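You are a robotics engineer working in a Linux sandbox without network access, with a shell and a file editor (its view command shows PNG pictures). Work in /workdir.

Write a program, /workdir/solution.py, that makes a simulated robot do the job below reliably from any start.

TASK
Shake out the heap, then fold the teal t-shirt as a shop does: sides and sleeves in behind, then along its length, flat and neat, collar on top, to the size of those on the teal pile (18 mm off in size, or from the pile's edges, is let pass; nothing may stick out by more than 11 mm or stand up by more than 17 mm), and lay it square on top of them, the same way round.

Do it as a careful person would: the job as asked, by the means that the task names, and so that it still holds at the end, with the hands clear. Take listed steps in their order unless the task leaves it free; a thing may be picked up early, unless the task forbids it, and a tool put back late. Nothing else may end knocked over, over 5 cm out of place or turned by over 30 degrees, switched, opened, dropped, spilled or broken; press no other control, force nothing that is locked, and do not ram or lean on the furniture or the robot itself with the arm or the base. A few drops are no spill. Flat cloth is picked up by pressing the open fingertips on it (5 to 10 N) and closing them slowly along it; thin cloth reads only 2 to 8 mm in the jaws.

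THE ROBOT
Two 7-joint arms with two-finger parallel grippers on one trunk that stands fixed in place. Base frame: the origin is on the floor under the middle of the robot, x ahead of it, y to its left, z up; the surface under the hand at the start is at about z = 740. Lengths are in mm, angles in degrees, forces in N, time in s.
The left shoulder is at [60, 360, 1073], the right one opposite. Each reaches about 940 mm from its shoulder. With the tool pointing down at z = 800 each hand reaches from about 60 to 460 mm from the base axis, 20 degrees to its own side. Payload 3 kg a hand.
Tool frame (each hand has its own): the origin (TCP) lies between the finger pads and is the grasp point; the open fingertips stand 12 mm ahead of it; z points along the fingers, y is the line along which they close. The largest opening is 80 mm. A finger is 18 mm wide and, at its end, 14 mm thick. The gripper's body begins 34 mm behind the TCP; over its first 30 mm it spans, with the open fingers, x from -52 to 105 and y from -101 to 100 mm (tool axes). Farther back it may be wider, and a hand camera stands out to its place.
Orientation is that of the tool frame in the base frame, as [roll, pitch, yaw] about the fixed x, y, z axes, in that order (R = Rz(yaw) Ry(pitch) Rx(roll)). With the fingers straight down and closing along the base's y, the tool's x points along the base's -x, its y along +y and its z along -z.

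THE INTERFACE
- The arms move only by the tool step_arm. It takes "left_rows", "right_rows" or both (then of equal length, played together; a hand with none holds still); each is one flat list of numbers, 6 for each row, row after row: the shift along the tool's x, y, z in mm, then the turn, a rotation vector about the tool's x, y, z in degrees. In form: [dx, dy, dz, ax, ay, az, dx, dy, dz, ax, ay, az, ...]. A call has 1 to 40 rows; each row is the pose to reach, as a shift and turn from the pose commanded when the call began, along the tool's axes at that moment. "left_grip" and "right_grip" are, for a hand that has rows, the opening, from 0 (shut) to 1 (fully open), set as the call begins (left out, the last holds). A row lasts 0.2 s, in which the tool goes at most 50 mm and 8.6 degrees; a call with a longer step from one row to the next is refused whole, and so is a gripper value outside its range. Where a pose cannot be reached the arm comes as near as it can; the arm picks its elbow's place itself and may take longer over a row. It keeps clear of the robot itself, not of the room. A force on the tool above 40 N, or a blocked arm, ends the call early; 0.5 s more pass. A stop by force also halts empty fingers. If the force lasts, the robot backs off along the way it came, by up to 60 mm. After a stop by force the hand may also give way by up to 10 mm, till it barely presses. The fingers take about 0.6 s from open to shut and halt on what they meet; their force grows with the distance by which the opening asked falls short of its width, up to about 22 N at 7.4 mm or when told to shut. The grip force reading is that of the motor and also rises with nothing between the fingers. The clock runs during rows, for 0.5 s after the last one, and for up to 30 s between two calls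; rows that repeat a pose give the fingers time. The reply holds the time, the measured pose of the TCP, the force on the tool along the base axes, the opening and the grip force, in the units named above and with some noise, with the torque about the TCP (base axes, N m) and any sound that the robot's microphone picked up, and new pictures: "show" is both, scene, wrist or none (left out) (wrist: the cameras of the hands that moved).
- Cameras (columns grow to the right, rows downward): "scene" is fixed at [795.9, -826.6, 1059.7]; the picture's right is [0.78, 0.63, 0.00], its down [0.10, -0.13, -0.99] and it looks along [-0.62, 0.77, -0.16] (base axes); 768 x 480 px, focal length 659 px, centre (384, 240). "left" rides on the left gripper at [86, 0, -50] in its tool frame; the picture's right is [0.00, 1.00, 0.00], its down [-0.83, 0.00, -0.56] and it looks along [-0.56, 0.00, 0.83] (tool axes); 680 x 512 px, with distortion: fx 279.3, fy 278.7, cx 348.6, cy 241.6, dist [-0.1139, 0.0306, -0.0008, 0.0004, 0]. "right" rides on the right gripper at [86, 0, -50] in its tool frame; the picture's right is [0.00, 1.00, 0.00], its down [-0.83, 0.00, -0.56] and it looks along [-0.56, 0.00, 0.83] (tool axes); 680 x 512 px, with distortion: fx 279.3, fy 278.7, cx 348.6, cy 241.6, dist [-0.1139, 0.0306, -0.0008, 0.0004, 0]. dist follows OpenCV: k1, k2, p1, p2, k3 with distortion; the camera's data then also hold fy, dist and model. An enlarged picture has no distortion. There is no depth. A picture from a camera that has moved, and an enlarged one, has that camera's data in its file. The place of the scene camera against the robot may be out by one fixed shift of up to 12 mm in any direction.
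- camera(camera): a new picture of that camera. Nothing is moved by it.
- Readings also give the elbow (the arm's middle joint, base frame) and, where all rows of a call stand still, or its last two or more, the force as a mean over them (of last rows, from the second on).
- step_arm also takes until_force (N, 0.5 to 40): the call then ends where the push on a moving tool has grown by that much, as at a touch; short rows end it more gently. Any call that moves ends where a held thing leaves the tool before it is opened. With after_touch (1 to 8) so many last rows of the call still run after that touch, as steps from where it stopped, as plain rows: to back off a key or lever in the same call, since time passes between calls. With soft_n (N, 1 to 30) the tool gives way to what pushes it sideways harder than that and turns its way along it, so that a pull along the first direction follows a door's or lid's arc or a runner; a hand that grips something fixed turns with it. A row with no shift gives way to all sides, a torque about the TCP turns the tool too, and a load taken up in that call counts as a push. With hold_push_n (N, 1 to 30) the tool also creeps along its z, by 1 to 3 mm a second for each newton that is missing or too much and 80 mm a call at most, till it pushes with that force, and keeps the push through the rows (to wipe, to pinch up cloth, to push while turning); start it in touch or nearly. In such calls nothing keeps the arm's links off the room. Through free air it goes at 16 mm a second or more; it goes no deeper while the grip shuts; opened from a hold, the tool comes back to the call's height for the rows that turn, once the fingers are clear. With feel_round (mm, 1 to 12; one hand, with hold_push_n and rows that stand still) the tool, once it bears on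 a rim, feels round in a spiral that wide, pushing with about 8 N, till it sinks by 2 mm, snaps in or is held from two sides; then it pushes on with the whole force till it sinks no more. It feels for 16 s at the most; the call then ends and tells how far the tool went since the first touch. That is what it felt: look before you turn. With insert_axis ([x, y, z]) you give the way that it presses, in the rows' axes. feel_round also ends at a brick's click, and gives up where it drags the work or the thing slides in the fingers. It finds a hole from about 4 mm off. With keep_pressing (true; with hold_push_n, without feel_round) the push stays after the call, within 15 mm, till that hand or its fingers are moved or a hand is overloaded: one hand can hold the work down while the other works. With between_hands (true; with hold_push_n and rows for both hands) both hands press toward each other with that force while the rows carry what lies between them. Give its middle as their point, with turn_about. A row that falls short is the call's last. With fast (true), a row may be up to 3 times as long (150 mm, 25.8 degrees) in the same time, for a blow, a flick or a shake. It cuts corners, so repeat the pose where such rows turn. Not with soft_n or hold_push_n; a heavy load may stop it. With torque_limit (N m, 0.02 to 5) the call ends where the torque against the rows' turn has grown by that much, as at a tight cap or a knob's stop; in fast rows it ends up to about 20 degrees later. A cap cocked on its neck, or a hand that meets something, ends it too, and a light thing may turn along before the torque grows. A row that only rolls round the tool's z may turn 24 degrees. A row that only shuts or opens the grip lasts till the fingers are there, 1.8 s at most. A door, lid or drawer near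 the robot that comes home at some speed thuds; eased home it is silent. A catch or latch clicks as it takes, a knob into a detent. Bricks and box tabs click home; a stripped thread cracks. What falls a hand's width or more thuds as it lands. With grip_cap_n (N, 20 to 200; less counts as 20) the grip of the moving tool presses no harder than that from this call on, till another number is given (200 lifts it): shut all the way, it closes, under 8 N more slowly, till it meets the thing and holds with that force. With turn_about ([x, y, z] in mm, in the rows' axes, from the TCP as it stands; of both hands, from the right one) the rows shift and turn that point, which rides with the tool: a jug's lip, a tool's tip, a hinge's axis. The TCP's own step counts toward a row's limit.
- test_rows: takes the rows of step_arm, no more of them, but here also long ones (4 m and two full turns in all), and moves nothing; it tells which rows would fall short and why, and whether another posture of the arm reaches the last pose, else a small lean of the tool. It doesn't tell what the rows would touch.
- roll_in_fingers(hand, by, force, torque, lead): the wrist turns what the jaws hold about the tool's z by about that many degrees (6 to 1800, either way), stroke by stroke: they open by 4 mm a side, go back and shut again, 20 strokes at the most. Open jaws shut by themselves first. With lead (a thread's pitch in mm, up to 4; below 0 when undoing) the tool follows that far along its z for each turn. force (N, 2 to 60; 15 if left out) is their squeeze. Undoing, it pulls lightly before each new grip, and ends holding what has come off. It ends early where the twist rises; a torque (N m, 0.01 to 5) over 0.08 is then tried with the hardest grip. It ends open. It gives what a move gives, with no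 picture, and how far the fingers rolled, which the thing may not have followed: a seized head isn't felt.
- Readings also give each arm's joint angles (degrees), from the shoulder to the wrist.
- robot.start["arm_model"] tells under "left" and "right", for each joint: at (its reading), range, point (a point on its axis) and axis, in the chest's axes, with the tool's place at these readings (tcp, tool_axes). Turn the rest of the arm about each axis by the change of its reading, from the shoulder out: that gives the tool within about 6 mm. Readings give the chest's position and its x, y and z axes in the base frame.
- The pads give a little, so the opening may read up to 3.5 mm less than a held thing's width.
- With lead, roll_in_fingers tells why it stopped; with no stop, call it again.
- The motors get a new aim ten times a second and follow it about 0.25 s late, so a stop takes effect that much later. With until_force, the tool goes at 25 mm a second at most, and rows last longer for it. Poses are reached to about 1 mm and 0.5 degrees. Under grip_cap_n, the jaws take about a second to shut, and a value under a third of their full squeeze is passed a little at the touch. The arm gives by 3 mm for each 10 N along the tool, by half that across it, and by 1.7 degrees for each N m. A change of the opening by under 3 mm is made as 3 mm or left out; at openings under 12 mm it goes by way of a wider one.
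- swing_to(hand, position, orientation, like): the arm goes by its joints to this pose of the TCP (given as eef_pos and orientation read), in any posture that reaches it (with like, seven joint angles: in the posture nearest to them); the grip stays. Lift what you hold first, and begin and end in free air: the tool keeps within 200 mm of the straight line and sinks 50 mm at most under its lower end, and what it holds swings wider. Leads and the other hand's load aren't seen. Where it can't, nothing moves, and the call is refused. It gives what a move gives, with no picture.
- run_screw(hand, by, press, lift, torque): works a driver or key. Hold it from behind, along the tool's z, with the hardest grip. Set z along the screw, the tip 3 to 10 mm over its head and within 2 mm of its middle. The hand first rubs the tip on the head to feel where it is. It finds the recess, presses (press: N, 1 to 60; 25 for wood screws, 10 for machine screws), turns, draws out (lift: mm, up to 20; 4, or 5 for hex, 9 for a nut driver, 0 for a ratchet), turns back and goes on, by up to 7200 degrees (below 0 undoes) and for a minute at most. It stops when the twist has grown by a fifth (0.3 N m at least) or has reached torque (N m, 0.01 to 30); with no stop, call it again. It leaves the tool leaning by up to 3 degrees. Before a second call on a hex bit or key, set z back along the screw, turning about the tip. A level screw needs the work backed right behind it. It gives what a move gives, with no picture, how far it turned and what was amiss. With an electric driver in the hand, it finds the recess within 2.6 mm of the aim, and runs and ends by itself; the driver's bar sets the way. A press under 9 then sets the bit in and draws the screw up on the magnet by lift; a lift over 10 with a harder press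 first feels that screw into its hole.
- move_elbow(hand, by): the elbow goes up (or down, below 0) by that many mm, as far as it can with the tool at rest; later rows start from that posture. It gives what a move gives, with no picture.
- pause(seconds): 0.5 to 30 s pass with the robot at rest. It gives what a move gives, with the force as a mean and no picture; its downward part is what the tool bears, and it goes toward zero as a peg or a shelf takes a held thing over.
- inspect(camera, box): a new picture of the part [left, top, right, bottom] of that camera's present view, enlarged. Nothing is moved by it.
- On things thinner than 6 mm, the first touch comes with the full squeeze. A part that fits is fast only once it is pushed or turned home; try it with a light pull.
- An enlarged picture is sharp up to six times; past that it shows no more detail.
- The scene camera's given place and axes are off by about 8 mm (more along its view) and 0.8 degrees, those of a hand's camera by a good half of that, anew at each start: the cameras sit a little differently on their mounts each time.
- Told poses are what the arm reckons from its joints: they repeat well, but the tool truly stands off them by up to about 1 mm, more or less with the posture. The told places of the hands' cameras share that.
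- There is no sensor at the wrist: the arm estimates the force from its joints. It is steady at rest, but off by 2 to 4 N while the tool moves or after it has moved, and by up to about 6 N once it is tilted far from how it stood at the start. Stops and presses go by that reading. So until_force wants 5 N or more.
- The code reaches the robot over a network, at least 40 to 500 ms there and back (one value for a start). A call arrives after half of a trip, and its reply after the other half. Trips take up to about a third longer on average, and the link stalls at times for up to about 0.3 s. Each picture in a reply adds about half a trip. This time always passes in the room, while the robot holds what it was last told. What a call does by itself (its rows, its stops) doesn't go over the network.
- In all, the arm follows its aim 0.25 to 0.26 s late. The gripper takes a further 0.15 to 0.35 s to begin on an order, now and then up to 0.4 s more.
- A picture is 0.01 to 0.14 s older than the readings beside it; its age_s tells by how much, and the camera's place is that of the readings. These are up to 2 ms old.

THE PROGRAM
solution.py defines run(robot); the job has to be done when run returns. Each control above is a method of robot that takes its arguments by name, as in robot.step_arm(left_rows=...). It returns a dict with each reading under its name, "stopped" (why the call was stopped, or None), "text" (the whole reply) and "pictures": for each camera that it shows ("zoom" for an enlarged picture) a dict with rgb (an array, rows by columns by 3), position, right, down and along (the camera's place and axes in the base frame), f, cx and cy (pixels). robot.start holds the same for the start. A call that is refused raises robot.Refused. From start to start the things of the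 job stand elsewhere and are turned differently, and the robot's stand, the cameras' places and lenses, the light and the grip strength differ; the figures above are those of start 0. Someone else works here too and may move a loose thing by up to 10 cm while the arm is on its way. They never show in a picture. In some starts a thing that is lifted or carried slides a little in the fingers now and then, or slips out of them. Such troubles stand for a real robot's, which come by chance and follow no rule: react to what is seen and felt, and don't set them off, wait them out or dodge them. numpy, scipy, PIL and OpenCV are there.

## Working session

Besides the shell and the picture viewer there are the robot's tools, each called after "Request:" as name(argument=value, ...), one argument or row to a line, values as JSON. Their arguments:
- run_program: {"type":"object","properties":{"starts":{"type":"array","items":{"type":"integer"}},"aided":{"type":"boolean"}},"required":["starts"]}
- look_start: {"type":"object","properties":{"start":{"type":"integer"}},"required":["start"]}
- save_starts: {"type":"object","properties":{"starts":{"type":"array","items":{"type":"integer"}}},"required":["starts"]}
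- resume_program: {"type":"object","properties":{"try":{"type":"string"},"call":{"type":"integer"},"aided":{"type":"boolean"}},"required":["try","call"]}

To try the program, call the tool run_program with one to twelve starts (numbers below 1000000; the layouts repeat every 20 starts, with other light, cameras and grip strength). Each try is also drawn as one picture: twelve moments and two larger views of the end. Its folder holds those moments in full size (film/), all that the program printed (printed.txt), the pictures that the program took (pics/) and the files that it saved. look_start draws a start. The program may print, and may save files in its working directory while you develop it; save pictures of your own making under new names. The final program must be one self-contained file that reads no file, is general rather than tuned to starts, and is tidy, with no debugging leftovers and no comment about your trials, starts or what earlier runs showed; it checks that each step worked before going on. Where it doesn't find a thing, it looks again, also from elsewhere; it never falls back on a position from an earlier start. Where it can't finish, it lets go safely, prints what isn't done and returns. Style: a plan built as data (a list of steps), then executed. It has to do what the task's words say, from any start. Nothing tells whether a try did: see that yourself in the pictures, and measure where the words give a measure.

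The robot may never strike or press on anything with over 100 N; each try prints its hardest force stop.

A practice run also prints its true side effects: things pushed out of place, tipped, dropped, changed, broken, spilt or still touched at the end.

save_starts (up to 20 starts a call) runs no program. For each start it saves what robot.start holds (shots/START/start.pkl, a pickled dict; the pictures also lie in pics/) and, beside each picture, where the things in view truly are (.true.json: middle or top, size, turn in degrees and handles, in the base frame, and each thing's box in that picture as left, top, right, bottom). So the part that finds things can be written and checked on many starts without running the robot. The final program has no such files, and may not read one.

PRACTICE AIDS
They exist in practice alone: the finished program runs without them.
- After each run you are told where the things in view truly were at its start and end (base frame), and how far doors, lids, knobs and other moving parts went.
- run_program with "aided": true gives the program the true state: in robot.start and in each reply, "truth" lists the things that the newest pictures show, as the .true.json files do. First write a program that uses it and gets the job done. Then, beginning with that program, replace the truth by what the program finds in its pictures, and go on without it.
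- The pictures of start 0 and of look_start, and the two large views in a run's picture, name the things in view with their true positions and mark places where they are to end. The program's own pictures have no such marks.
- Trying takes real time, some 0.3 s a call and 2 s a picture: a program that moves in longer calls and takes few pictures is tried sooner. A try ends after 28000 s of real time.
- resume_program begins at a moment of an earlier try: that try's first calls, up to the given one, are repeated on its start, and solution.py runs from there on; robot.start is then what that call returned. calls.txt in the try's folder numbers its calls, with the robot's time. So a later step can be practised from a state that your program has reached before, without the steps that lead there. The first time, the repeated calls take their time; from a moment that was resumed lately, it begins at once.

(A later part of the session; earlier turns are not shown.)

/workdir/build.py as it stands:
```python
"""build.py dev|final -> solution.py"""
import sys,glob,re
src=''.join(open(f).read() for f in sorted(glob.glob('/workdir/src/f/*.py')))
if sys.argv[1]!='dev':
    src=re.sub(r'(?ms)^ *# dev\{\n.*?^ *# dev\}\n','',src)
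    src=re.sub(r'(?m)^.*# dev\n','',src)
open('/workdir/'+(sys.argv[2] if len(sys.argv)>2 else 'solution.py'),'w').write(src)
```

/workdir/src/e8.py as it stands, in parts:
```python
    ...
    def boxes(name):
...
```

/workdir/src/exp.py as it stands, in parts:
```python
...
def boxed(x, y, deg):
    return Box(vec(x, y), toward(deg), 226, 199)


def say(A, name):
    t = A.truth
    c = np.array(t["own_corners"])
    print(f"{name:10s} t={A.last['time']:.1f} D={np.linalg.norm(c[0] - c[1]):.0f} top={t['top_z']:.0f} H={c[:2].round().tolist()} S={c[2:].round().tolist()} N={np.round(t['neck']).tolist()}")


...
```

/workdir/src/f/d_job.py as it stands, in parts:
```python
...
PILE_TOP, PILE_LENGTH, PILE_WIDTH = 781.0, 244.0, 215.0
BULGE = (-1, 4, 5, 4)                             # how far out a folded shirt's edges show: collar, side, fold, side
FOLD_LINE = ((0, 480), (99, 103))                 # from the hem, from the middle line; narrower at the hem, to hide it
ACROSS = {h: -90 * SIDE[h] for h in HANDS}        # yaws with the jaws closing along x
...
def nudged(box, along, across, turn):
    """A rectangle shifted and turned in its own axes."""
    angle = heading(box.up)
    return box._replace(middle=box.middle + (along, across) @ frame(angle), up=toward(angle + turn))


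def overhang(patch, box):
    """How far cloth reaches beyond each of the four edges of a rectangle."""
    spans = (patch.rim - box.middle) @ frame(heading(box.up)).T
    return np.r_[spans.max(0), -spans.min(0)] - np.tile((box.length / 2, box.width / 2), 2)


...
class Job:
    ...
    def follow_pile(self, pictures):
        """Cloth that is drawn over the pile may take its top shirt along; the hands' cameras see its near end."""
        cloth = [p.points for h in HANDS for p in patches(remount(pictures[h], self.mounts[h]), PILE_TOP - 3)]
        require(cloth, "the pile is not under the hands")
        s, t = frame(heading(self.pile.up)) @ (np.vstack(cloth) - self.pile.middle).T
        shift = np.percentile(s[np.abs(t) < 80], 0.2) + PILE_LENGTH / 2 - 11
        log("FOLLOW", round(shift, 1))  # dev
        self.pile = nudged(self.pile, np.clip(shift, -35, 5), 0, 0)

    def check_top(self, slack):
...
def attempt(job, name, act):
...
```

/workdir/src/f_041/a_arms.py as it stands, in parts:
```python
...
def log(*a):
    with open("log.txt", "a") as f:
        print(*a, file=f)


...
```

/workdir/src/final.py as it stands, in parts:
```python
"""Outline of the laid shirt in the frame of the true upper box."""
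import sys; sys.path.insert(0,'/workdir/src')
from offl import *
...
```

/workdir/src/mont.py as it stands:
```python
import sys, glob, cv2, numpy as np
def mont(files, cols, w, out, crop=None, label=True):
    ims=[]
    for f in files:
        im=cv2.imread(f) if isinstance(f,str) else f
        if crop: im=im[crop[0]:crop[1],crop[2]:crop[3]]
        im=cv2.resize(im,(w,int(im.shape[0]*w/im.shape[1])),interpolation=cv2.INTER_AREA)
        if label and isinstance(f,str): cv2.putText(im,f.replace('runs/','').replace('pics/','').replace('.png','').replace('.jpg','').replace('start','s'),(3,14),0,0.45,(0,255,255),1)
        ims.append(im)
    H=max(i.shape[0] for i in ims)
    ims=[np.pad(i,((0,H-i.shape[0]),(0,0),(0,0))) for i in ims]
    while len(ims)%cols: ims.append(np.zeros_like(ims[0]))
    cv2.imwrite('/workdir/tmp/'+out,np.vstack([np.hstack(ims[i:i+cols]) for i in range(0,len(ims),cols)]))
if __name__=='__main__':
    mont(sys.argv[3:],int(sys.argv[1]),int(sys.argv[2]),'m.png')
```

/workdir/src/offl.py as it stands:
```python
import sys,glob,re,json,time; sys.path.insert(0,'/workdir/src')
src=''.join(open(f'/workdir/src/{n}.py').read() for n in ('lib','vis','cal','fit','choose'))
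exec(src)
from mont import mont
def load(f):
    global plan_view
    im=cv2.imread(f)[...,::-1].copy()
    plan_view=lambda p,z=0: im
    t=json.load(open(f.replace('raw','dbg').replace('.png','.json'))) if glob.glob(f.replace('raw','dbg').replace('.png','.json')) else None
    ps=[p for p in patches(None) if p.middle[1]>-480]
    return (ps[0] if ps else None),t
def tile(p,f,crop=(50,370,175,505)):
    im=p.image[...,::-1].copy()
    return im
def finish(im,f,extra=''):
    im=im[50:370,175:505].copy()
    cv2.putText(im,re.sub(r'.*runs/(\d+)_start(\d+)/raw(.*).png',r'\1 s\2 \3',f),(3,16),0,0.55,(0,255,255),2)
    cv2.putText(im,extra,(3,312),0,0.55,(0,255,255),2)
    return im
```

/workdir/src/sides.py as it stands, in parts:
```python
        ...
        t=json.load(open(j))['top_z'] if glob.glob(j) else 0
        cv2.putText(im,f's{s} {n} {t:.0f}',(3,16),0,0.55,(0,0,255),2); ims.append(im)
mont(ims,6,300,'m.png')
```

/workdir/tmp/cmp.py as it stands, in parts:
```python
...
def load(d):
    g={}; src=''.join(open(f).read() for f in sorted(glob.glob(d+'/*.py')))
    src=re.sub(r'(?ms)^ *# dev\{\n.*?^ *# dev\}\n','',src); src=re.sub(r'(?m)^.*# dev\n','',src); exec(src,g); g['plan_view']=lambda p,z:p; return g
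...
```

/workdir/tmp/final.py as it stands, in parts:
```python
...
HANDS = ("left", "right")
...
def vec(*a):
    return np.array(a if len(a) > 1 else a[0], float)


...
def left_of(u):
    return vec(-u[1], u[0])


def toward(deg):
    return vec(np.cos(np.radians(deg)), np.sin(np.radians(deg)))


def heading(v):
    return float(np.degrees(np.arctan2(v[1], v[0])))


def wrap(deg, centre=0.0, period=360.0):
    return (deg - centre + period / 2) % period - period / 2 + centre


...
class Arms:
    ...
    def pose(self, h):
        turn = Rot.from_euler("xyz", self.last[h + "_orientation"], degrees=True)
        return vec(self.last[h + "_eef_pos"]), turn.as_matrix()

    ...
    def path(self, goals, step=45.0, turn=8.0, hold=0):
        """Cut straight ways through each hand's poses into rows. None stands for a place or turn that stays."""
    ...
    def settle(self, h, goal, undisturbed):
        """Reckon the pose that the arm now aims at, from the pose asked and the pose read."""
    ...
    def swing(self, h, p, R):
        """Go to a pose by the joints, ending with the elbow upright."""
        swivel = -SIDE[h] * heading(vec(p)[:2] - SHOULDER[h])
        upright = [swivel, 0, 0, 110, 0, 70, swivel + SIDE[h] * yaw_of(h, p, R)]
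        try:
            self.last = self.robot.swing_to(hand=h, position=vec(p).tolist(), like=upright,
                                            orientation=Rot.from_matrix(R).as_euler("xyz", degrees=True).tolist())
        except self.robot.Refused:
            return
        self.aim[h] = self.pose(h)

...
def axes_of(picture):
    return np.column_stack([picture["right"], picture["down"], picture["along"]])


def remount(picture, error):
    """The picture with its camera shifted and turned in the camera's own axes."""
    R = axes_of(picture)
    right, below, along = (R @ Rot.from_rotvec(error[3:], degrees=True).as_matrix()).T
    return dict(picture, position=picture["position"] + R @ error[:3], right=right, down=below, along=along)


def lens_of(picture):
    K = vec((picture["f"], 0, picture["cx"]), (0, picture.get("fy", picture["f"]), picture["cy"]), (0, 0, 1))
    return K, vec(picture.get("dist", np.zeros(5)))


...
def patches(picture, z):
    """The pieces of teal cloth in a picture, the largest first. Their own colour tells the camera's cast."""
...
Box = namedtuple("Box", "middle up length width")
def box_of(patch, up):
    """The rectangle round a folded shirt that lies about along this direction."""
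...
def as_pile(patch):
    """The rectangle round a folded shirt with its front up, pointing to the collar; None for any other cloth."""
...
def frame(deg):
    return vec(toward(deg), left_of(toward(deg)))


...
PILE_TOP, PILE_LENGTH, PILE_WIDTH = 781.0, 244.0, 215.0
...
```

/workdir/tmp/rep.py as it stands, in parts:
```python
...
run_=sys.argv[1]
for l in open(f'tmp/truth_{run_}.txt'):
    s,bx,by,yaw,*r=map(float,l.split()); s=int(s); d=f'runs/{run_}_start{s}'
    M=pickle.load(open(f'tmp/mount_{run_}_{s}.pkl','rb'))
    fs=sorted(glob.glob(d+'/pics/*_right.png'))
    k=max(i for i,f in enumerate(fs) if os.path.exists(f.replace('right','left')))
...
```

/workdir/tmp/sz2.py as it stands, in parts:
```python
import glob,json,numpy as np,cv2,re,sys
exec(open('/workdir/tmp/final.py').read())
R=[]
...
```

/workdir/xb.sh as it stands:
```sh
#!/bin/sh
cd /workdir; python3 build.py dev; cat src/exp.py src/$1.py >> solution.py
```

View /workdir/tmp/m.png

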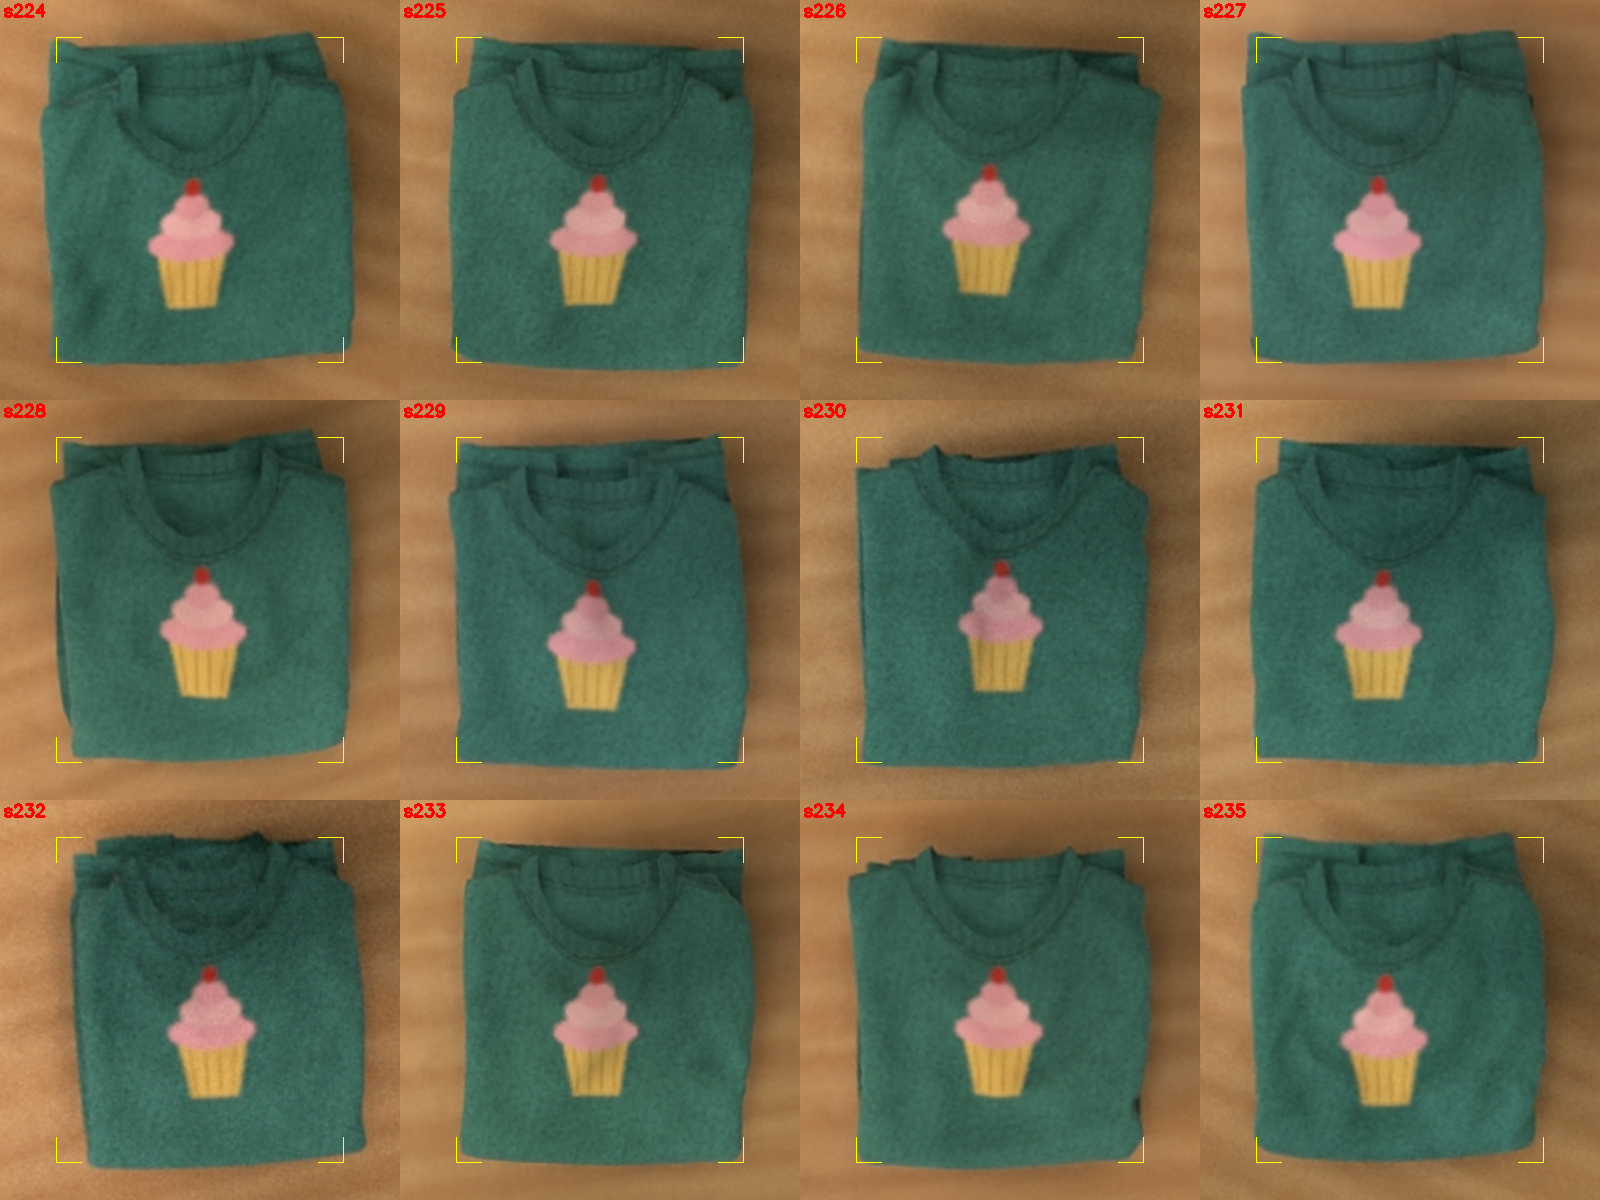

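```bash
cd /workdir && cat > tmp/fol.py <<'EOF'
import sys,glob,json,os,pickle,cv2,numpy as np; sys.path.insert(0,'/workdir/src')
from mont import mont
exec(open('/workdir/tmp/final.py').read())
def pic(f):
    d={k:(np.array(v) if isinstance(v,list) else v) for k,v in json.load(open(f[:-4]+'.json')).items()}
    d['rgb']=cv2.imread(f)[...,::-1].copy(); return d
def top(P,box,z):
    c,u=box.middle,box.up; v=left_of(u)
    k=np.arange(180,-180,-0.9); g=c+k[:,None,None]*u+k[None,:,None]*v
    X=np.dstack([g,np.full(g.shape[:2],float(z))]).reshape(-1,3)
    uv=cv2.projectPoints((X-P['position'])@axes_of(P),np.zeros(3),np.zeros(3),*lens_of(P))[0].reshape(len(k),len(k),2).astype('f4')
    o=cv2.remap(P['rgb'][...,::-1],uv[...,0],uv[...,1],cv2.INTER_CUBIC); o=np.clip(o*(95/np.median(o[130:300,130:270,1])),0,255).astype('u1')
    cv2.rectangle(o,(int(200-100/.9),int(200-113/.9)),(int(200+100/.9),int(200+113/.9)),(0,255,255),1)
    return o
if __name__=='__main__':
  tiles=[]
  for a in sys.argv[1:]:
    run_,s=a.split('_'); d=f'runs/{run_}_start{s}'
    M=pickle.load(open(f'tmp/mount_{run_}_{s}.pkl','rb'))
    fs=sorted(glob.glob(d+'/pics/*_right.png'))
    k=max(i for i,f in enumerate(fs) if os.path.exists(f.replace('right','left')))
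    R=lambda f,h='right':remount(pic(f.replace('right',h)),M[h])
    near=lambda ps,c:min(ps,key=lambda p:np.linalg.norm(p.middle-c))
    pile=as_pile(near(patches(R(fs[k-2]),PILE_TOP-6),vec(400,10)))
    for P,z,n in ((R(fs[k-2]),775,'before'),(R(fs[k],'left'),778,'L'),(R(fs[k]),778,'R'),(R(fs[k+2]),795,'patted')):
        o=top(P,pile,z); cv2.putText(o,f"s{s} {n}",(3,16),0,0.55,(0,0,255),2); tiles.append(o)
  mont(tiles,4,400,'m.png')
EOF
python3 tmp/fol.py 041_232 041_228 041_231 041_227
```

```text
(no output)
```

View /workdir/tmp/m.png

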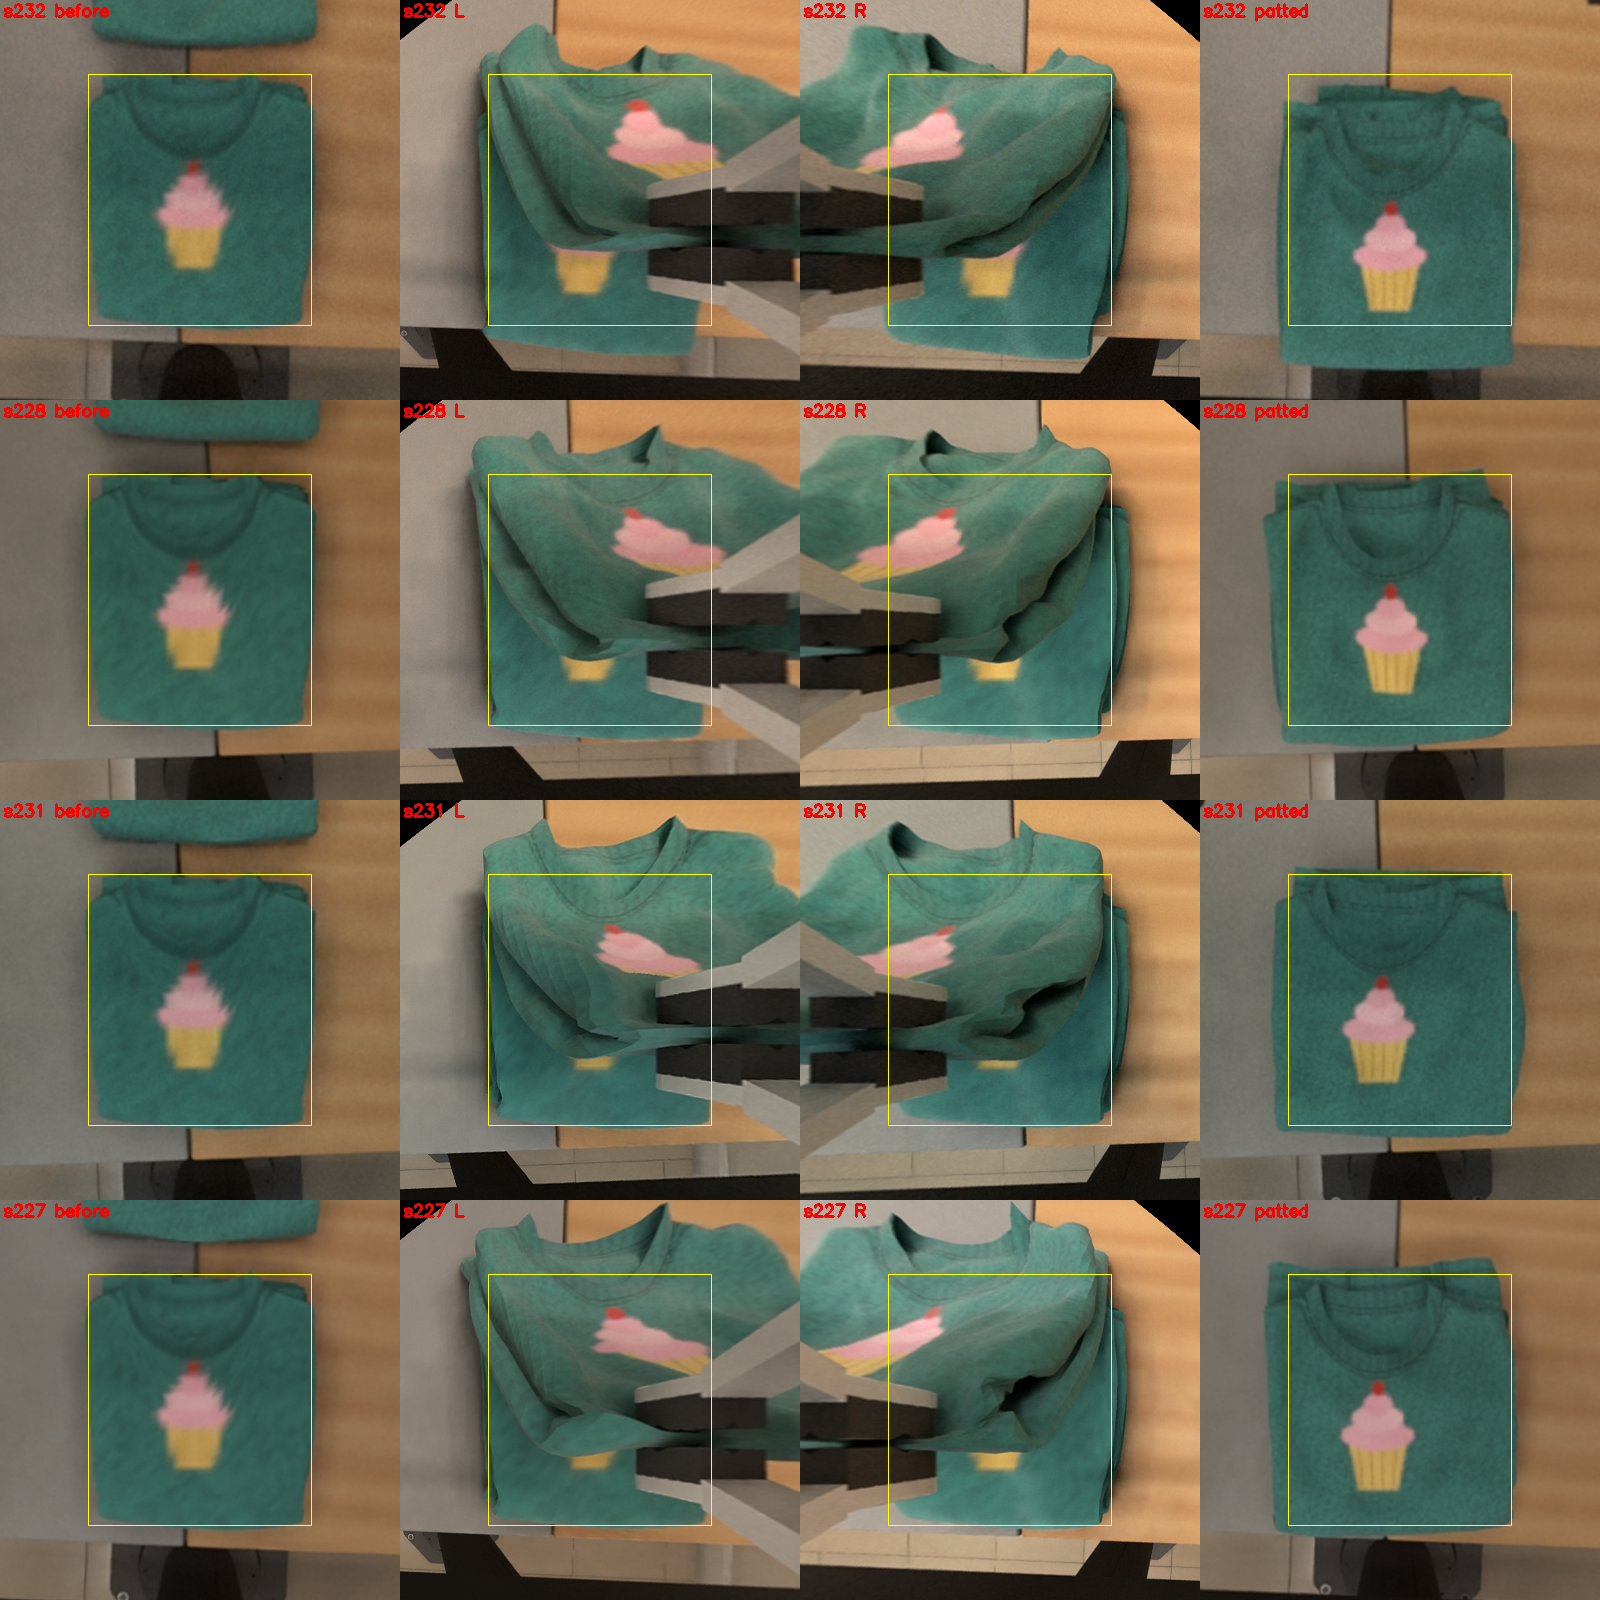

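```bash
cd /workdir && cat > tmp/fol2.py <<'EOF'
exec(open('/workdir/tmp/fol.py').read().split("if __name__")[0])
rows=[]
for run_ in ('039','041'):
  for l in open(f'tmp/truth_{run_}.txt'):
    s_,bx,by,yaw,*r=map(float,l.split()); s_=int(s_); d=f'runs/{run_}_start{s_}'
    M=pickle.load(open(f'tmp/mount_{run_}_{s_}.pkl','rb'))
    fs=sorted(glob.glob(d+'/pics/*_right.png'))
    k=max(i for i,f in enumerate(fs) if os.path.exists(f.replace('right','left')))
    R=lambda f,h='right':remount(pic(f.replace('right',h)),M[h])
    near=lambda ps,c:min(ps,key=lambda p:np.linalg.norm(p.middle-c))
    pile=as_pile(near(patches(R(fs[k-2]),PILE_TOP-6),vec(400,10)))
    F=frame(heading(pile.up))
    st={h:F@(np.vstack([p.points for p in patches(R(fs[k],h),PILE_TOP-3)])-pile.middle).T for h in HANDS}
    s,t=np.hstack(list(st.values()))
    end=np.percentile(s[np.abs(t)<80],0.2)
    ext={h:np.percentile(b[(a>end+10)&(a<end+22)],[1,99]) for h,(a,b) in st.items()}
    uni=np.percentile(t[(s>end+10)&(s<end+22)],[1,99])
    ends=[np.mean([np.percentile(a[np.abs(b-q)<15],1) for a,b in st.values()]) for q in (-60,60)]
    turn=-np.degrees((ends[1]-ends[0])/120)
    B=pile._replace(length=244,width=215)
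    p1=near(patches(R(fs[k+2]),795),B.middle); c=vec(bx,by); u=toward(yaw+90); p2=near(patches(R(fs[-1]),795),c)
    o=overhang(p1,B); e=overhang(p2,Box(c,u,244,215))
    lat=((o[1]-o[3])-(e[1]-e[3]))/2
    tn=wrap(heading(box_of(p1,B.up).up)-heading(B.up))-wrap(heading(box_of(p2,u).up)-heading(u))
    inner=(ext['left'][0]+ext['right'][1])/2
    rows.append((s_,end,inner,uni.mean(),turn,lat,tn))
    print(s_,'end %.1f'%end,{h:v.round().tolist() for h,v in ext.items()},'inner %.1f union %.1f turn %.1f | true lateral %.1f turn %.1f'%(inner,uni.mean(),turn,lat,tn))
R=np.array([r for r in rows if r[0] not in (213,228,232)]); print(R.mean(0).round(1),R.std(0).round(1),(R[:,2]-R[:,5]).std(),(R[:,3]-R[:,5]).std(),(R[:,4]-R[:,6]).std())
EOF
python3 tmp/fol2.py
```

```text
212 end -112.7 {'left': [-86.0, 94.0], 'right': [-94.0, 85.0]} inner -0.5 union 0.2 turn -2.0 | true lateral 4.1 turn 0.0
213 end -112.3 {'left': [-88.0, 96.0], 'right': [-96.0, 86.0]} inner -1.4 union 0.4 turn -1.9 | true lateral 12.8 turn 2.1
214 end -113.3 {'left': [-93.0, 93.0], 'right': [-97.0, 79.0]} inner -7.3 union -2.0 turn -2.8 | true lateral 5.4 turn -0.8
215 end -115.0 {'left': [-94.0, 93.0], 'right': [-95.0, 91.0]} inner -1.7 union -1.4 turn -1.8 | true lateral 6.5 turn -0.9
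216 end -113.3 {'left': [-92.0, 93.0], 'right': [-96.0, 92.0]} inner 0.1 union -0.9 turn -2.1 | true lateral 6.8 turn -0.4
217 end -113.3 {'left': [-91.0, 94.0], 'right': [-96.0, 92.0]} inner 0.4 union -0.3 turn -2.2 | true lateral 3.6 turn -0.4
218 end -112.3 {'left': [-91.0, 93.0], 'right': [-96.0, 75.0]} inner -7.6 union -1.6 turn -1.9 | true lateral 3.0 turn -0.1
219 end -114.3 {'left': [-90.0, 94.0], 'right': [-94.0, 89.0]} inner -0.9 union -0.4 turn -1.6 | true lateral 5.3 turn -0.2
220 end -114.3 {'left': [-91.0, 94.0], 'right': [-97.0, 88.0]} inner -1.2 union -1.3 turn -1.8 | true lateral 8.3 turn -0.4
221 end -114.2 {'left': [-89.0, 92.0], 'right': [-97.0, 88.0]} inner -0.5 union -2.6 turn -2.4 | true lateral 0.9 turn -0.3
222 end -113.9 {'left': [-88.0, 96.0], 'right': [-96.0, 87.0]} inner -0.7 union 0.0 turn -1.8 | true lateral 3.2 turn -0.7
223 end -113.9 {'left': [-87.0, 95.0], 'right': [-95.0, 85.0]} inner -1.1 union -0.2 turn -2.1 | true lateral 7.3 turn 0.1
224 end -114.6 {'left': [-88.0, 94.0], 'right': [-93.0, 90.0]} inner 1.3 union 1.3 turn -2.2 | true lateral 4.2 turn -1.2
225 end -115.5 {'left': [-86.0, 96.0], 'right': [-95.0, 95.0]} inner 4.2 union 1.7 turn -1.9 | true lateral 6.1 turn -0.3
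226 end -113.8 {'left': [-92.0, 95.0], 'right': [-94.0, 91.0]} inner -0.4 union 0.3 turn -1.9 | true lateral 4.6 turn -0.1
227 end -114.2 {'left': [-90.0, 95.0], 'right': [-94.0, 91.0]} inner 0.3 union 0.8 turn -2.1 | true lateral 3.3 turn 0.2
228 end -123.7 {'left': [-88.0, 97.0], 'right': [-89.0, 91.0]} inner 1.1 union 2.7 turn -2.4 | true lateral 11.5 turn 0.6
229 end -113.2 {'left': [-92.0, 94.0], 'right': [-96.0, 72.0]} inner -10.2 union -0.9 turn -1.8 | true lateral 5.5 turn -0.2
230 end -114.3 {'left': [-89.0, 95.0], 'right': [-95.0, 91.0]} inner 1.1 union 0.2 turn -1.8 | true lateral 4.4 turn -0.5
231 end -113.7 {'left': [-95.0, 92.0], 'right': [-96.0, 90.0]} inner -2.5 union -2.1 turn -1.3 | true lateral 4.1 turn 0.7
232 end -139.8 {'left': [-83.0, 99.0], 'right': [-80.0, 95.0]} inner 5.8 union 8.0 turn -5.5 | true lateral 16.5 turn -3.6
233 end -114.4 {'left': [-92.0, 92.0], 'right': [-94.0, 69.0]} inner -11.4 union -1.1 turn -2.0 | true lateral 5.2 turn 0.2
234 end -113.7 {'left': [-84.0, 92.0], 'right': [-96.0, 80.0]} inner -2.2 union -1.3 turn -1.9 | true lateral 6.8 turn 0.3
235 end -114.5 {'left': [-89.0, 95.0], 'right': [-95.0, 91.0]} inner 0.6 union 0.6 turn -2.2 | true lateral 3.2 turn -0.1
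[ 2.234e+02 -1.139e+02 -1.900e+00 -5.000e-01 -2.000e+00  4.800e+00
 -2.000e-01] [6.7 0.7 3.8 1.1 0.3 1.7 0.4] 4.263471631295501 2.0406669806884015 0.41491871725105134
```

```bash
cd /workdir && python3 - <<'EOF'
p='src/f/d_job.py'; s=open(p).read()
def rep(a,b):
    global s
    assert s.count(a)==1,a
    s=s.replace(a,b)
rep("""        shift = np.percentile(s[np.abs(t) < 80], 0.2) + PILE_LENGTH / 2 - 11
        log("FOLLOW", round(shift, 1))  # dev
        self.pile = nudged(self.pile, np.clip(shift, -35, 5), 0, 0)
""","""        end = np.percentile(s[np.abs(t) < 80], 0.2)
        aside = np.percentile(t[np.abs(s - end - 16) < 6], [1, 99]).mean()
        left, right = (np.percentile(s[np.abs(t - aside - k) < 15], 1) for k in (60, -60))
        moved = vec(end, aside, heading((120, right - left))) - NEAR_END
        log("FOLLOW", moved.round(1))  # dev
        self.pile = nudged(self.pile, *np.clip(moved, (-35, -15, -6), (5, 15, 6)))
""")
rep("""FOLD_LINE = (""","""NEAR_END = (-111, -5.5, -2)                       # how the pile's fold shows from its middle: along, across, turn
FOLD_LINE = (""")
open(p,'w').write(s)
EOF
python3 build.py final tmp/final2.py; cat > tmp/fol3.py <<'EOF'
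exec(open('/workdir/tmp/fol.py').read().split("if __name__")[0].replace('final.py','final2.py'))
rows=[]
for run_ in ('039','041'):
  for l in open(f'tmp/truth_{run_}.txt'):
    s_=int(l.split()[0]); d=f'runs/{run_}_start{s_}'
    M=pickle.load(open(f'tmp/mount_{run_}_{s_}.pkl','rb'))
    fs=sorted(glob.glob(d+'/pics/*_right.png'))
    k=max(i for i,f in enumerate(fs) if os.path.exists(f.replace('right','left')))
    near=lambda ps,c:min(ps,key=lambda p:np.linalg.norm(p.middle-c))
    pile=as_pile(near(patches(remount(pic(fs[k-2]),M['right']),PILE_TOP-6),vec(400,10)))
    J=Job.__new__(Job); J.mounts=M; J.pile=p0=nudged(pile,0,5,0)
    J.follow_pile({h:pic(fs[k].replace('right',h)) for h in HANDS})
    m=np.r_[frame(heading(p0.up))@(J.pile.middle-p0.middle),heading(J.pile.up)-heading(p0.up)]
    print(s_,m.round(1)); 
    if s_ not in (228,232): rows.append(m)
    if s_==232: print(pile,{h:M[h].round(2).tolist() for h in M},fs[k])
print(np.mean(rows,0),np.std(rows,0))
EOF
python3 tmp/fol3.py; sed -n '85,125p' runs/041_start232/calls.txt | awk '{printf "%s %s %s | ", $1,$2,$4}'; ls runs/041_start232/pics | grep png | tail -12
```

```text
212 [-1.7  0.7  0.1]
213 [-1.3  0.9  0.6]
214 [-2.3 -1.5 -0.2]
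215 [-4.  -0.9 -0.1]
216 [-2.3 -0.4  0.6]
217 [-2.3  0.2 -0.2]
218 [-1.3 -1.1 -0.2]
219 [-3.3  0.1  0. ]
220 [-3.3 -0.8  0.3]
221 [-3.2 -2.1 -0.3]
222 [-2.9  0.5  0.2]
223 [-2.9  0.3 -0.1]
224 [-3.6  1.8 -0.3]
225 [-4.5  2.2  0. ]
226 [-2.8  0.8 -0.2]
227 [-3.2  1.3 -0.1]
228 [-12.6   3.2  -0.7]
229 [-2.2 -0.4 -0.2]
230 [-3.3  0.7  0.1]
231 [-2.7 -1.6  0.5]
232 [-28.8   8.5  -3.7]
Box(middle=array([386.78910821,  10.999704  ]), up=array([0.9994523 , 0.03309231]), length=np.float64(226.42405185082913), width=np.float64(199.7192468909949)) {'left': [-0.06, 0.04, -2.42, 0.05, 0.2, 0.11], 'right': [1.38, -3.7, -1.58, -0.04, -0.33, 0.13]} runs/041_start232/pics/130_right.png
233 [-3.4 -0.6  0.5]
234 [-2.7 -0.8  0.3]
235 [-3.5  1.1 -0.2]
[-2.85253414  0.03621762  0.03742994] [0.77861448 1.10512017 0.29087009]
85 233.9 step_arm | 86 240.3 step_arm | 87 241.3 step_arm | 88 243.8 step_arm | 89 244.7 step_arm | 90 252.9 step_arm | 91 253.7 step_arm | 92 257.9 step_arm | 93 257.9 camera | 94 259.8 step_arm | 95 259.9 camera | 96 263.7 step_arm | 97 265.3 step_arm | 98 266.9 step_arm | 99 268.8 step_arm | 100 272.0 step_arm | 101 274.4 step_arm | 102 277.8 step_arm | 103 279.7 step_arm | 104 283.8 step_arm | 105 283.9 camera | 106 286.7 step_arm | 107 294.1 step_arm | 108 301.5 step_arm | 109 308.9 step_arm | 110 316.2 step_arm | 111 323.0 step_arm | 112 325.2 step_arm | 113 325.2 camera | 114 326.5 step_arm | 115 326.6 camera | 116 330.7 step_arm | 117 334.4 step_arm | 118 349.6 step_arm | 119 364.0 step_arm | 120 364.8 step_arm | 121 368.9 step_arm | 122 369.0 camera | 123 371.1 step_arm | 124 372.2 step_arm | 125 374.6 step_arm | 078_right.png
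090_right.png
104_right.png
106_right.png
123_right.png
125_right.png
130_left.png
130_right.png
136_right.png
147_right.png
149_right.png
158_right.png
```

```bash
cd /workdir && cat > src/x10.py <<'EOF'


def run(robot):
    job = Job(robot)
    A = job.arms
    for h in HANDS:
        A.settle(h, A.pose(h), False)
        A.shut[h] = True
    job.mounts = {'left': vec(-0.06, 0.04, -2.42, 0.05, 0.2, 0.11), 'right': vec(1.38, -3.7, -1.58, -0.04, -0.33, 0.13)}
    job.pile = boxed(386.8, 11.0, 1.9)
    job.home = boxed(494, -637, -14)
    job.packet = Box(vec(661, 18), toward(1.1), 227, 205)
    job.measure_packet = job.pinch_edges = lambda *a, **k: None
    job.shirt = type("S", (), dict(edge=lambda *a: None))()
    real, skipped = A.move, []

    def move(*a, **k):
        if len(skipped) < 2:
            skipped.append(1)
            return robot.start
        return real(*a, **k)
    A.move = move
    for act in (Job.lay_on_pile, Job.pat_flat, Job.return_pile):
        print(attempt(job, "step", act), A.boxes)
        say(A, "state")
        top = max(A.boxes, key=lambda b: b[0][2])
        print("   corners on true top", ((vec(A.truth["corners"])[:, :2] - top[0][:2]) @ frame(top[1]).T).round().tolist())
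    print(*[l for l in open("log.txt") if l.startswith(("FOLLOW", "OUTLINE"))])
EOF
./xb.sh x10
```

```text
(no output)
```

Request:
resume_program(
  try="runs/041_start232",
  call=100,
  aided=true,
)

```text
start 232: the program ran to its end; ended at 371 s after 24 calls; force stops 0; side effects: none; picture: runs/042_start232/film.png
truly, at the start (base frame, mm): teal t-shirt middle [480.0, -295.0, 775.0], its own corners (two of the hem, then the upper outer ends) [[560.0, -299.0, 742.0], [484.0, -318.0, 741.0], [462.0, -197.0, 741.0], [540.0, -368.0, 743.0]], the middle of its top edge [388.0, -242.0, 741.0], 17% lying open; folded teal t-shirt middle [494.0, -637.0, 771.0], turned -104.0 degrees; folded teal t-shirt middle [504.0, -639.0, 750.0], turned -107.0 degrees
truly, at the end (base frame, mm): teal t-shirt middle [484.0, -635.0, 792.0], its own corners (two of the hem, then the upper outer ends) [[605.0, -647.0, 792.0], [592.0, -700.0, 792.0], [504.0, -611.0, 786.0], [484.0, -684.0, 799.0]], the middle of its top edge [592.0, -663.0, 788.0], 29% lying open; folded teal t-shirt middle [498.0, -633.0, 771.0], turned -106.0 degrees; folded teal t-shirt middle [526.0, -650.0, 750.0], turned -106.0 degrees
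True [([362.0, 15.0, 771.0], -1.0, 0), ([395.0, 7.0, 750.0], 0.0, 0)]
state      t=284.1 D=54 top=821 H=[[467.0, 39.0, 792.0], [469.0, -15.0, 792.0]] S=[[362.0, 48.0, 786.0], [360.0, -28.0, 801.0]] N=[458.0, 22.0, 789.0]
   corners on true top [[-120.0, -93.0], [116.0, -87.0], [118.0, 107.0], [-115.0, 114.0]]
True [([362.0, 15.0, 771.0], -1.0, 0), ([395.0, 7.0, 750.0], 0.0, 0)]
state      t=325.5 D=54 top=811 H=[[468.0, 40.0, 793.0], [469.0, -14.0, 792.0]] S=[[362.0, 48.0, 786.0], [360.0, -27.0, 799.0]] N=[459.0, 21.0, 788.0]
   corners on true top [[-122.0, -94.0], [116.0, -87.0], [117.0, 107.0], [-116.0, 113.0]]
True [([498.0, -633.0, 771.0], -16.0, 0), ([526.0, -650.0, 750.0], -16.0, 0)]
state      t=371.2 D=55 top=812 H=[[605.0, -647.0, 792.0], [592.0, -700.0, 792.0]] S=[[504.0, -611.0, 786.0], [484.0, -684.0, 799.0]] N=[592.0, -663.0, 788.0]
   corners on true top [[-121.0, -105.0], [117.0, -97.0], [118.0, 96.0], [-116.0, 103.0]]
FOLLOW [-28.6   8.5  -3.7]
 OUTLINE laid [9.0, -9.8, -4.7, -2.5] [([362.0, 15.0, 771.0], -1.0, 0), ([395.0, 7.0, 750.0], 0.0, 0)]
 OUTLINE smooth [9.0, -9.4, -1.1, -1.1] [([362.0, 15.0, 771.0], -1.0, 0), ([395.0, 7.0, 750.0], 0.0, 0)]
 OUTLINE done [] [([498.0, -633.0, 771.0], -16.0, 0), ([526.0, -650.0, 750.0], -16.0, 0)]
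```

```bash
cd /workdir && cat > src/x11.py <<'EOF'


def run(robot):
    job = Job(robot)
    A = job.arms
    for h in HANDS:
        A.settle(h, A.pose(h), False)
        A.shut[h] = True
    job.mounts = {'left': vec(-0.06, 0.04, -2.42, 0.05, 0.2, 0.11), 'right': vec(1.38, -3.7, -1.58, -0.04, -0.33, 0.13)}
    job.pile = boxed(386.8, 11.0, 1.9)
    job.home = boxed(494, -637, -14)
    job.packet = Box(vec(661, 18), toward(1.1), 227, 205)
    job.measure_packet = job.pinch_edges = lambda *a, **k: None
    job.follow_pile = lambda p: setattr(job, "pile", nudged(job.pile, -28.6, 1, -3.7))
    job.shirt = type("S", (), dict(edge=lambda *a: None))()
    real, skipped = A.move, []

    def tell(name):
        top, low = sorted(A.boxes, key=lambda b: -b[0][2]) if len(A.boxes) == 2 else (A.boxes[0], A.boxes[0])
        F = frame(top[1])
        rel = lambda q: ((vec(q)[:2] - top[0][:2]) @ F.T).round(1).tolist()
        print(name, "top", top, "low", rel(low[0]), low[1:], "shirt", rel(A.truth["centre"]), A.truth["centre"][2], [rel(c) for c in A.truth["corners"]], "tcp", rel(A.pose("right")[0]), A.last["right_force"])

    def move(*a, **k):
        if len(skipped) < 2:
            skipped.append(1)
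            return robot.start
        if k.get("step") == 17:
            way = a[0]["right"]
            for i, j in ((0, 1), (1, 2), (2, 4), (4, 8), (8, 16), (16, 26), (26, 36), (36, 99)):
                if way[i:j]:
                    r = real({"right": way[i:j]}, show="wrist", **k)
                    tell(f"slide {j}")
            return r
        return real(*a, **k)
    A.move = move
    for act in (Job.lay_on_pile, Job.return_pile):
        print(attempt(job, "step", act))
        tell("state")
EOF
./xb.sh x11
```

```text
(no output)
```

Request:
resume_program(
  try="runs/041_start232",
  call=100,
  aided=true,
)

```text
start 232: the program ran to its end; ended at 343 s after 29 calls; force stops 0; side effects: none; picture: runs/043_start232/film.png
truly, at the start (base frame, mm): teal t-shirt middle [480.0, -295.0, 775.0], its own corners (two of the hem, then the upper outer ends) [[560.0, -299.0, 742.0], [484.0, -318.0, 741.0], [462.0, -197.0, 741.0], [540.0, -368.0, 743.0]], the middle of its top edge [388.0, -242.0, 741.0], 17% lying open; folded teal t-shirt middle [494.0, -637.0, 771.0], turned -104.0 degrees; folded teal t-shirt middle [504.0, -639.0, 750.0], turned -107.0 degrees
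truly, at the end (base frame, mm): teal t-shirt middle [475.0, -642.0, 793.0], its own corners (two of the hem, then the upper outer ends) [[595.0, -656.0, 790.0], [584.0, -707.0, 792.0], [495.0, -619.0, 786.0], [474.0, -692.0, 801.0]], the middle of its top edge [582.0, -670.0, 788.0], 29% lying open; folded teal t-shirt middle [491.0, -631.0, 771.0], turned -107.0 degrees; folded teal t-shirt middle [518.0, -648.0, 750.0], turned -106.0 degrees
0], [118.3, 99.1], [-112.9, 106.0]] tcp [3.1, 116.4] [2.4, -0.5, -3.2]
slide 2 top ([359.0, 5.0, 771.0], -2.0, 0) low [33.3, -6.8] (-1.0, 0) shirt [-13.9, -2.5] 793.0 [[-121.6, -100.3], [115.4, -95.0], [118.6, 98.2], [-112.8, 107.1]] tcp [0.6, 111.2] [0.9, -0.5, -0.5]
slide 4 top ([355.0, -25.0, 771.0], -2.0, 0) low [33.2, -5.8] (-2.0, 0) shirt [-13.7, -7.5] 793.0 [[-119.3, -107.2], [117.5, -98.0], [117.8, 95.2], [-113.6, 100.1]] tcp [-2.6, 108.9] [2.3, 1.6, -2.2]
slide 8 top ([362.0, -88.0, 771.0], 5.0, 0) low [37.1, -0.2] (5.0, 0) shirt [-13.0, -10.9] 793.0 [[-113.0, 97.2], [-119.1, -111.0], [117.7, -100.6], [118.6, 93.0]] tcp [-3.3, 109.9] [1.8, 0.2, -2.2]
slide 16 top ([393.0, -205.0, 771.0], 13.0, 0) low [35.4, 2.1] (14.0, 0) shirt [-13.6, -10.2] 793.0 [[-115.5, 95.4], [-118.3, -112.3], [118.7, -99.2], [116.2, 94.3]] tcp [-7.3, 110.8] [2.5, 0.3, -1.6]
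slide 26 top ([445.0, -343.0, 771.0], 14.0, 0) low [34.4, 1.7] (15.0, 0) shirt [-13.1, -11.2] 793.0 [[-114.3, 95.5], [-117.8, -112.9], [118.4, -99.6], [117.1, 93.5]] tcp [-8.1, 111.2] [1.6, -1.7, -2.2]
slide 36 top ([454.0, -367.0, 771.0], 13.0, 0) low [35.2, 1.1] (14.0, 0) shirt [-13.1, -12.4] 793.0 [[-113.5, 95.0], [-117.3, -112.5], [118.3, -101.2], [117.7, 91.9]] tcp [-8.6, 115.6] [2.8, -1.4, -3.8]
slide 99 top ([494.0, -550.0, 771.0], -5.0, 0) low [30.7, -6.4] (-4.0, 0) shirt [-11.9, -13.1] 793.0 [[-117.5, -113.7], [118.5, -104.1], [118.6, 89.7], [-112.7, 94.5]] tcp [-10.7, 113.9] [3.6, 0.6, -2.7]
slide 1 top ([495.0, -554.0, 771.0], -6.0, 0) low [29.9, -6.9] (-5.0, 0) shirt [-12.6, -14.4] 793.0 [[-117.6, -114.9], [118.4, -103.2], [117.3, 89.7], [-114.3, 92.6]] tcp [-11.4, 110.8] [1.4, 1.4, -1.9]
slide 2 top ([495.0, -570.0, 771.0], -8.0, 0) low [30.5, -8.8] (-7.0, 0) shirt [-12.2, -13.8] 793.0 [[-117.1, -115.4], [119.5, -103.4], [117.7, 89.3], [-113.1, 93.2]] tcp [-11.2, 111.0] [2.1, 1.2, -2.5]
slide 4 top ([494.0, -600.0, 771.0], -12.0, 0) low [31.9, -10.6] (-11.0, 0) shirt [-12.4, -13.9] 793.0 [[-116.7, -114.8], [119.3, -104.5], [118.0, 89.5], [-113.7, 92.4]] tcp [-11.6, 111.0] [2.5, 0.4, -3.3]
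slide 8 top ([491.0, -631.0, 771.0], -17.0, 0) low [30.8, -8.4] (-16.0, 0) shirt [-12.1, -15.2] 793.0 [[-115.9, -117.0], [117.5, -107.3], [117.1, 89.1], [-114.5, 90.5]] tcp [-13.3, 110.1] [1.7, 0.6, -2.3]
True
state top ([491.0, -631.0, 771.0], -17.0, 0) low [30.8, -8.4] (-16.0, 0) shirt [-12.1, -15.2] 793.0 [[-116.8, -117.3], [117.5, -107.3], [117.1, 89.1], [-114.5, 90.5]] tcp [48.5, 2.1] [0.1, 2.7, -1.3]
```

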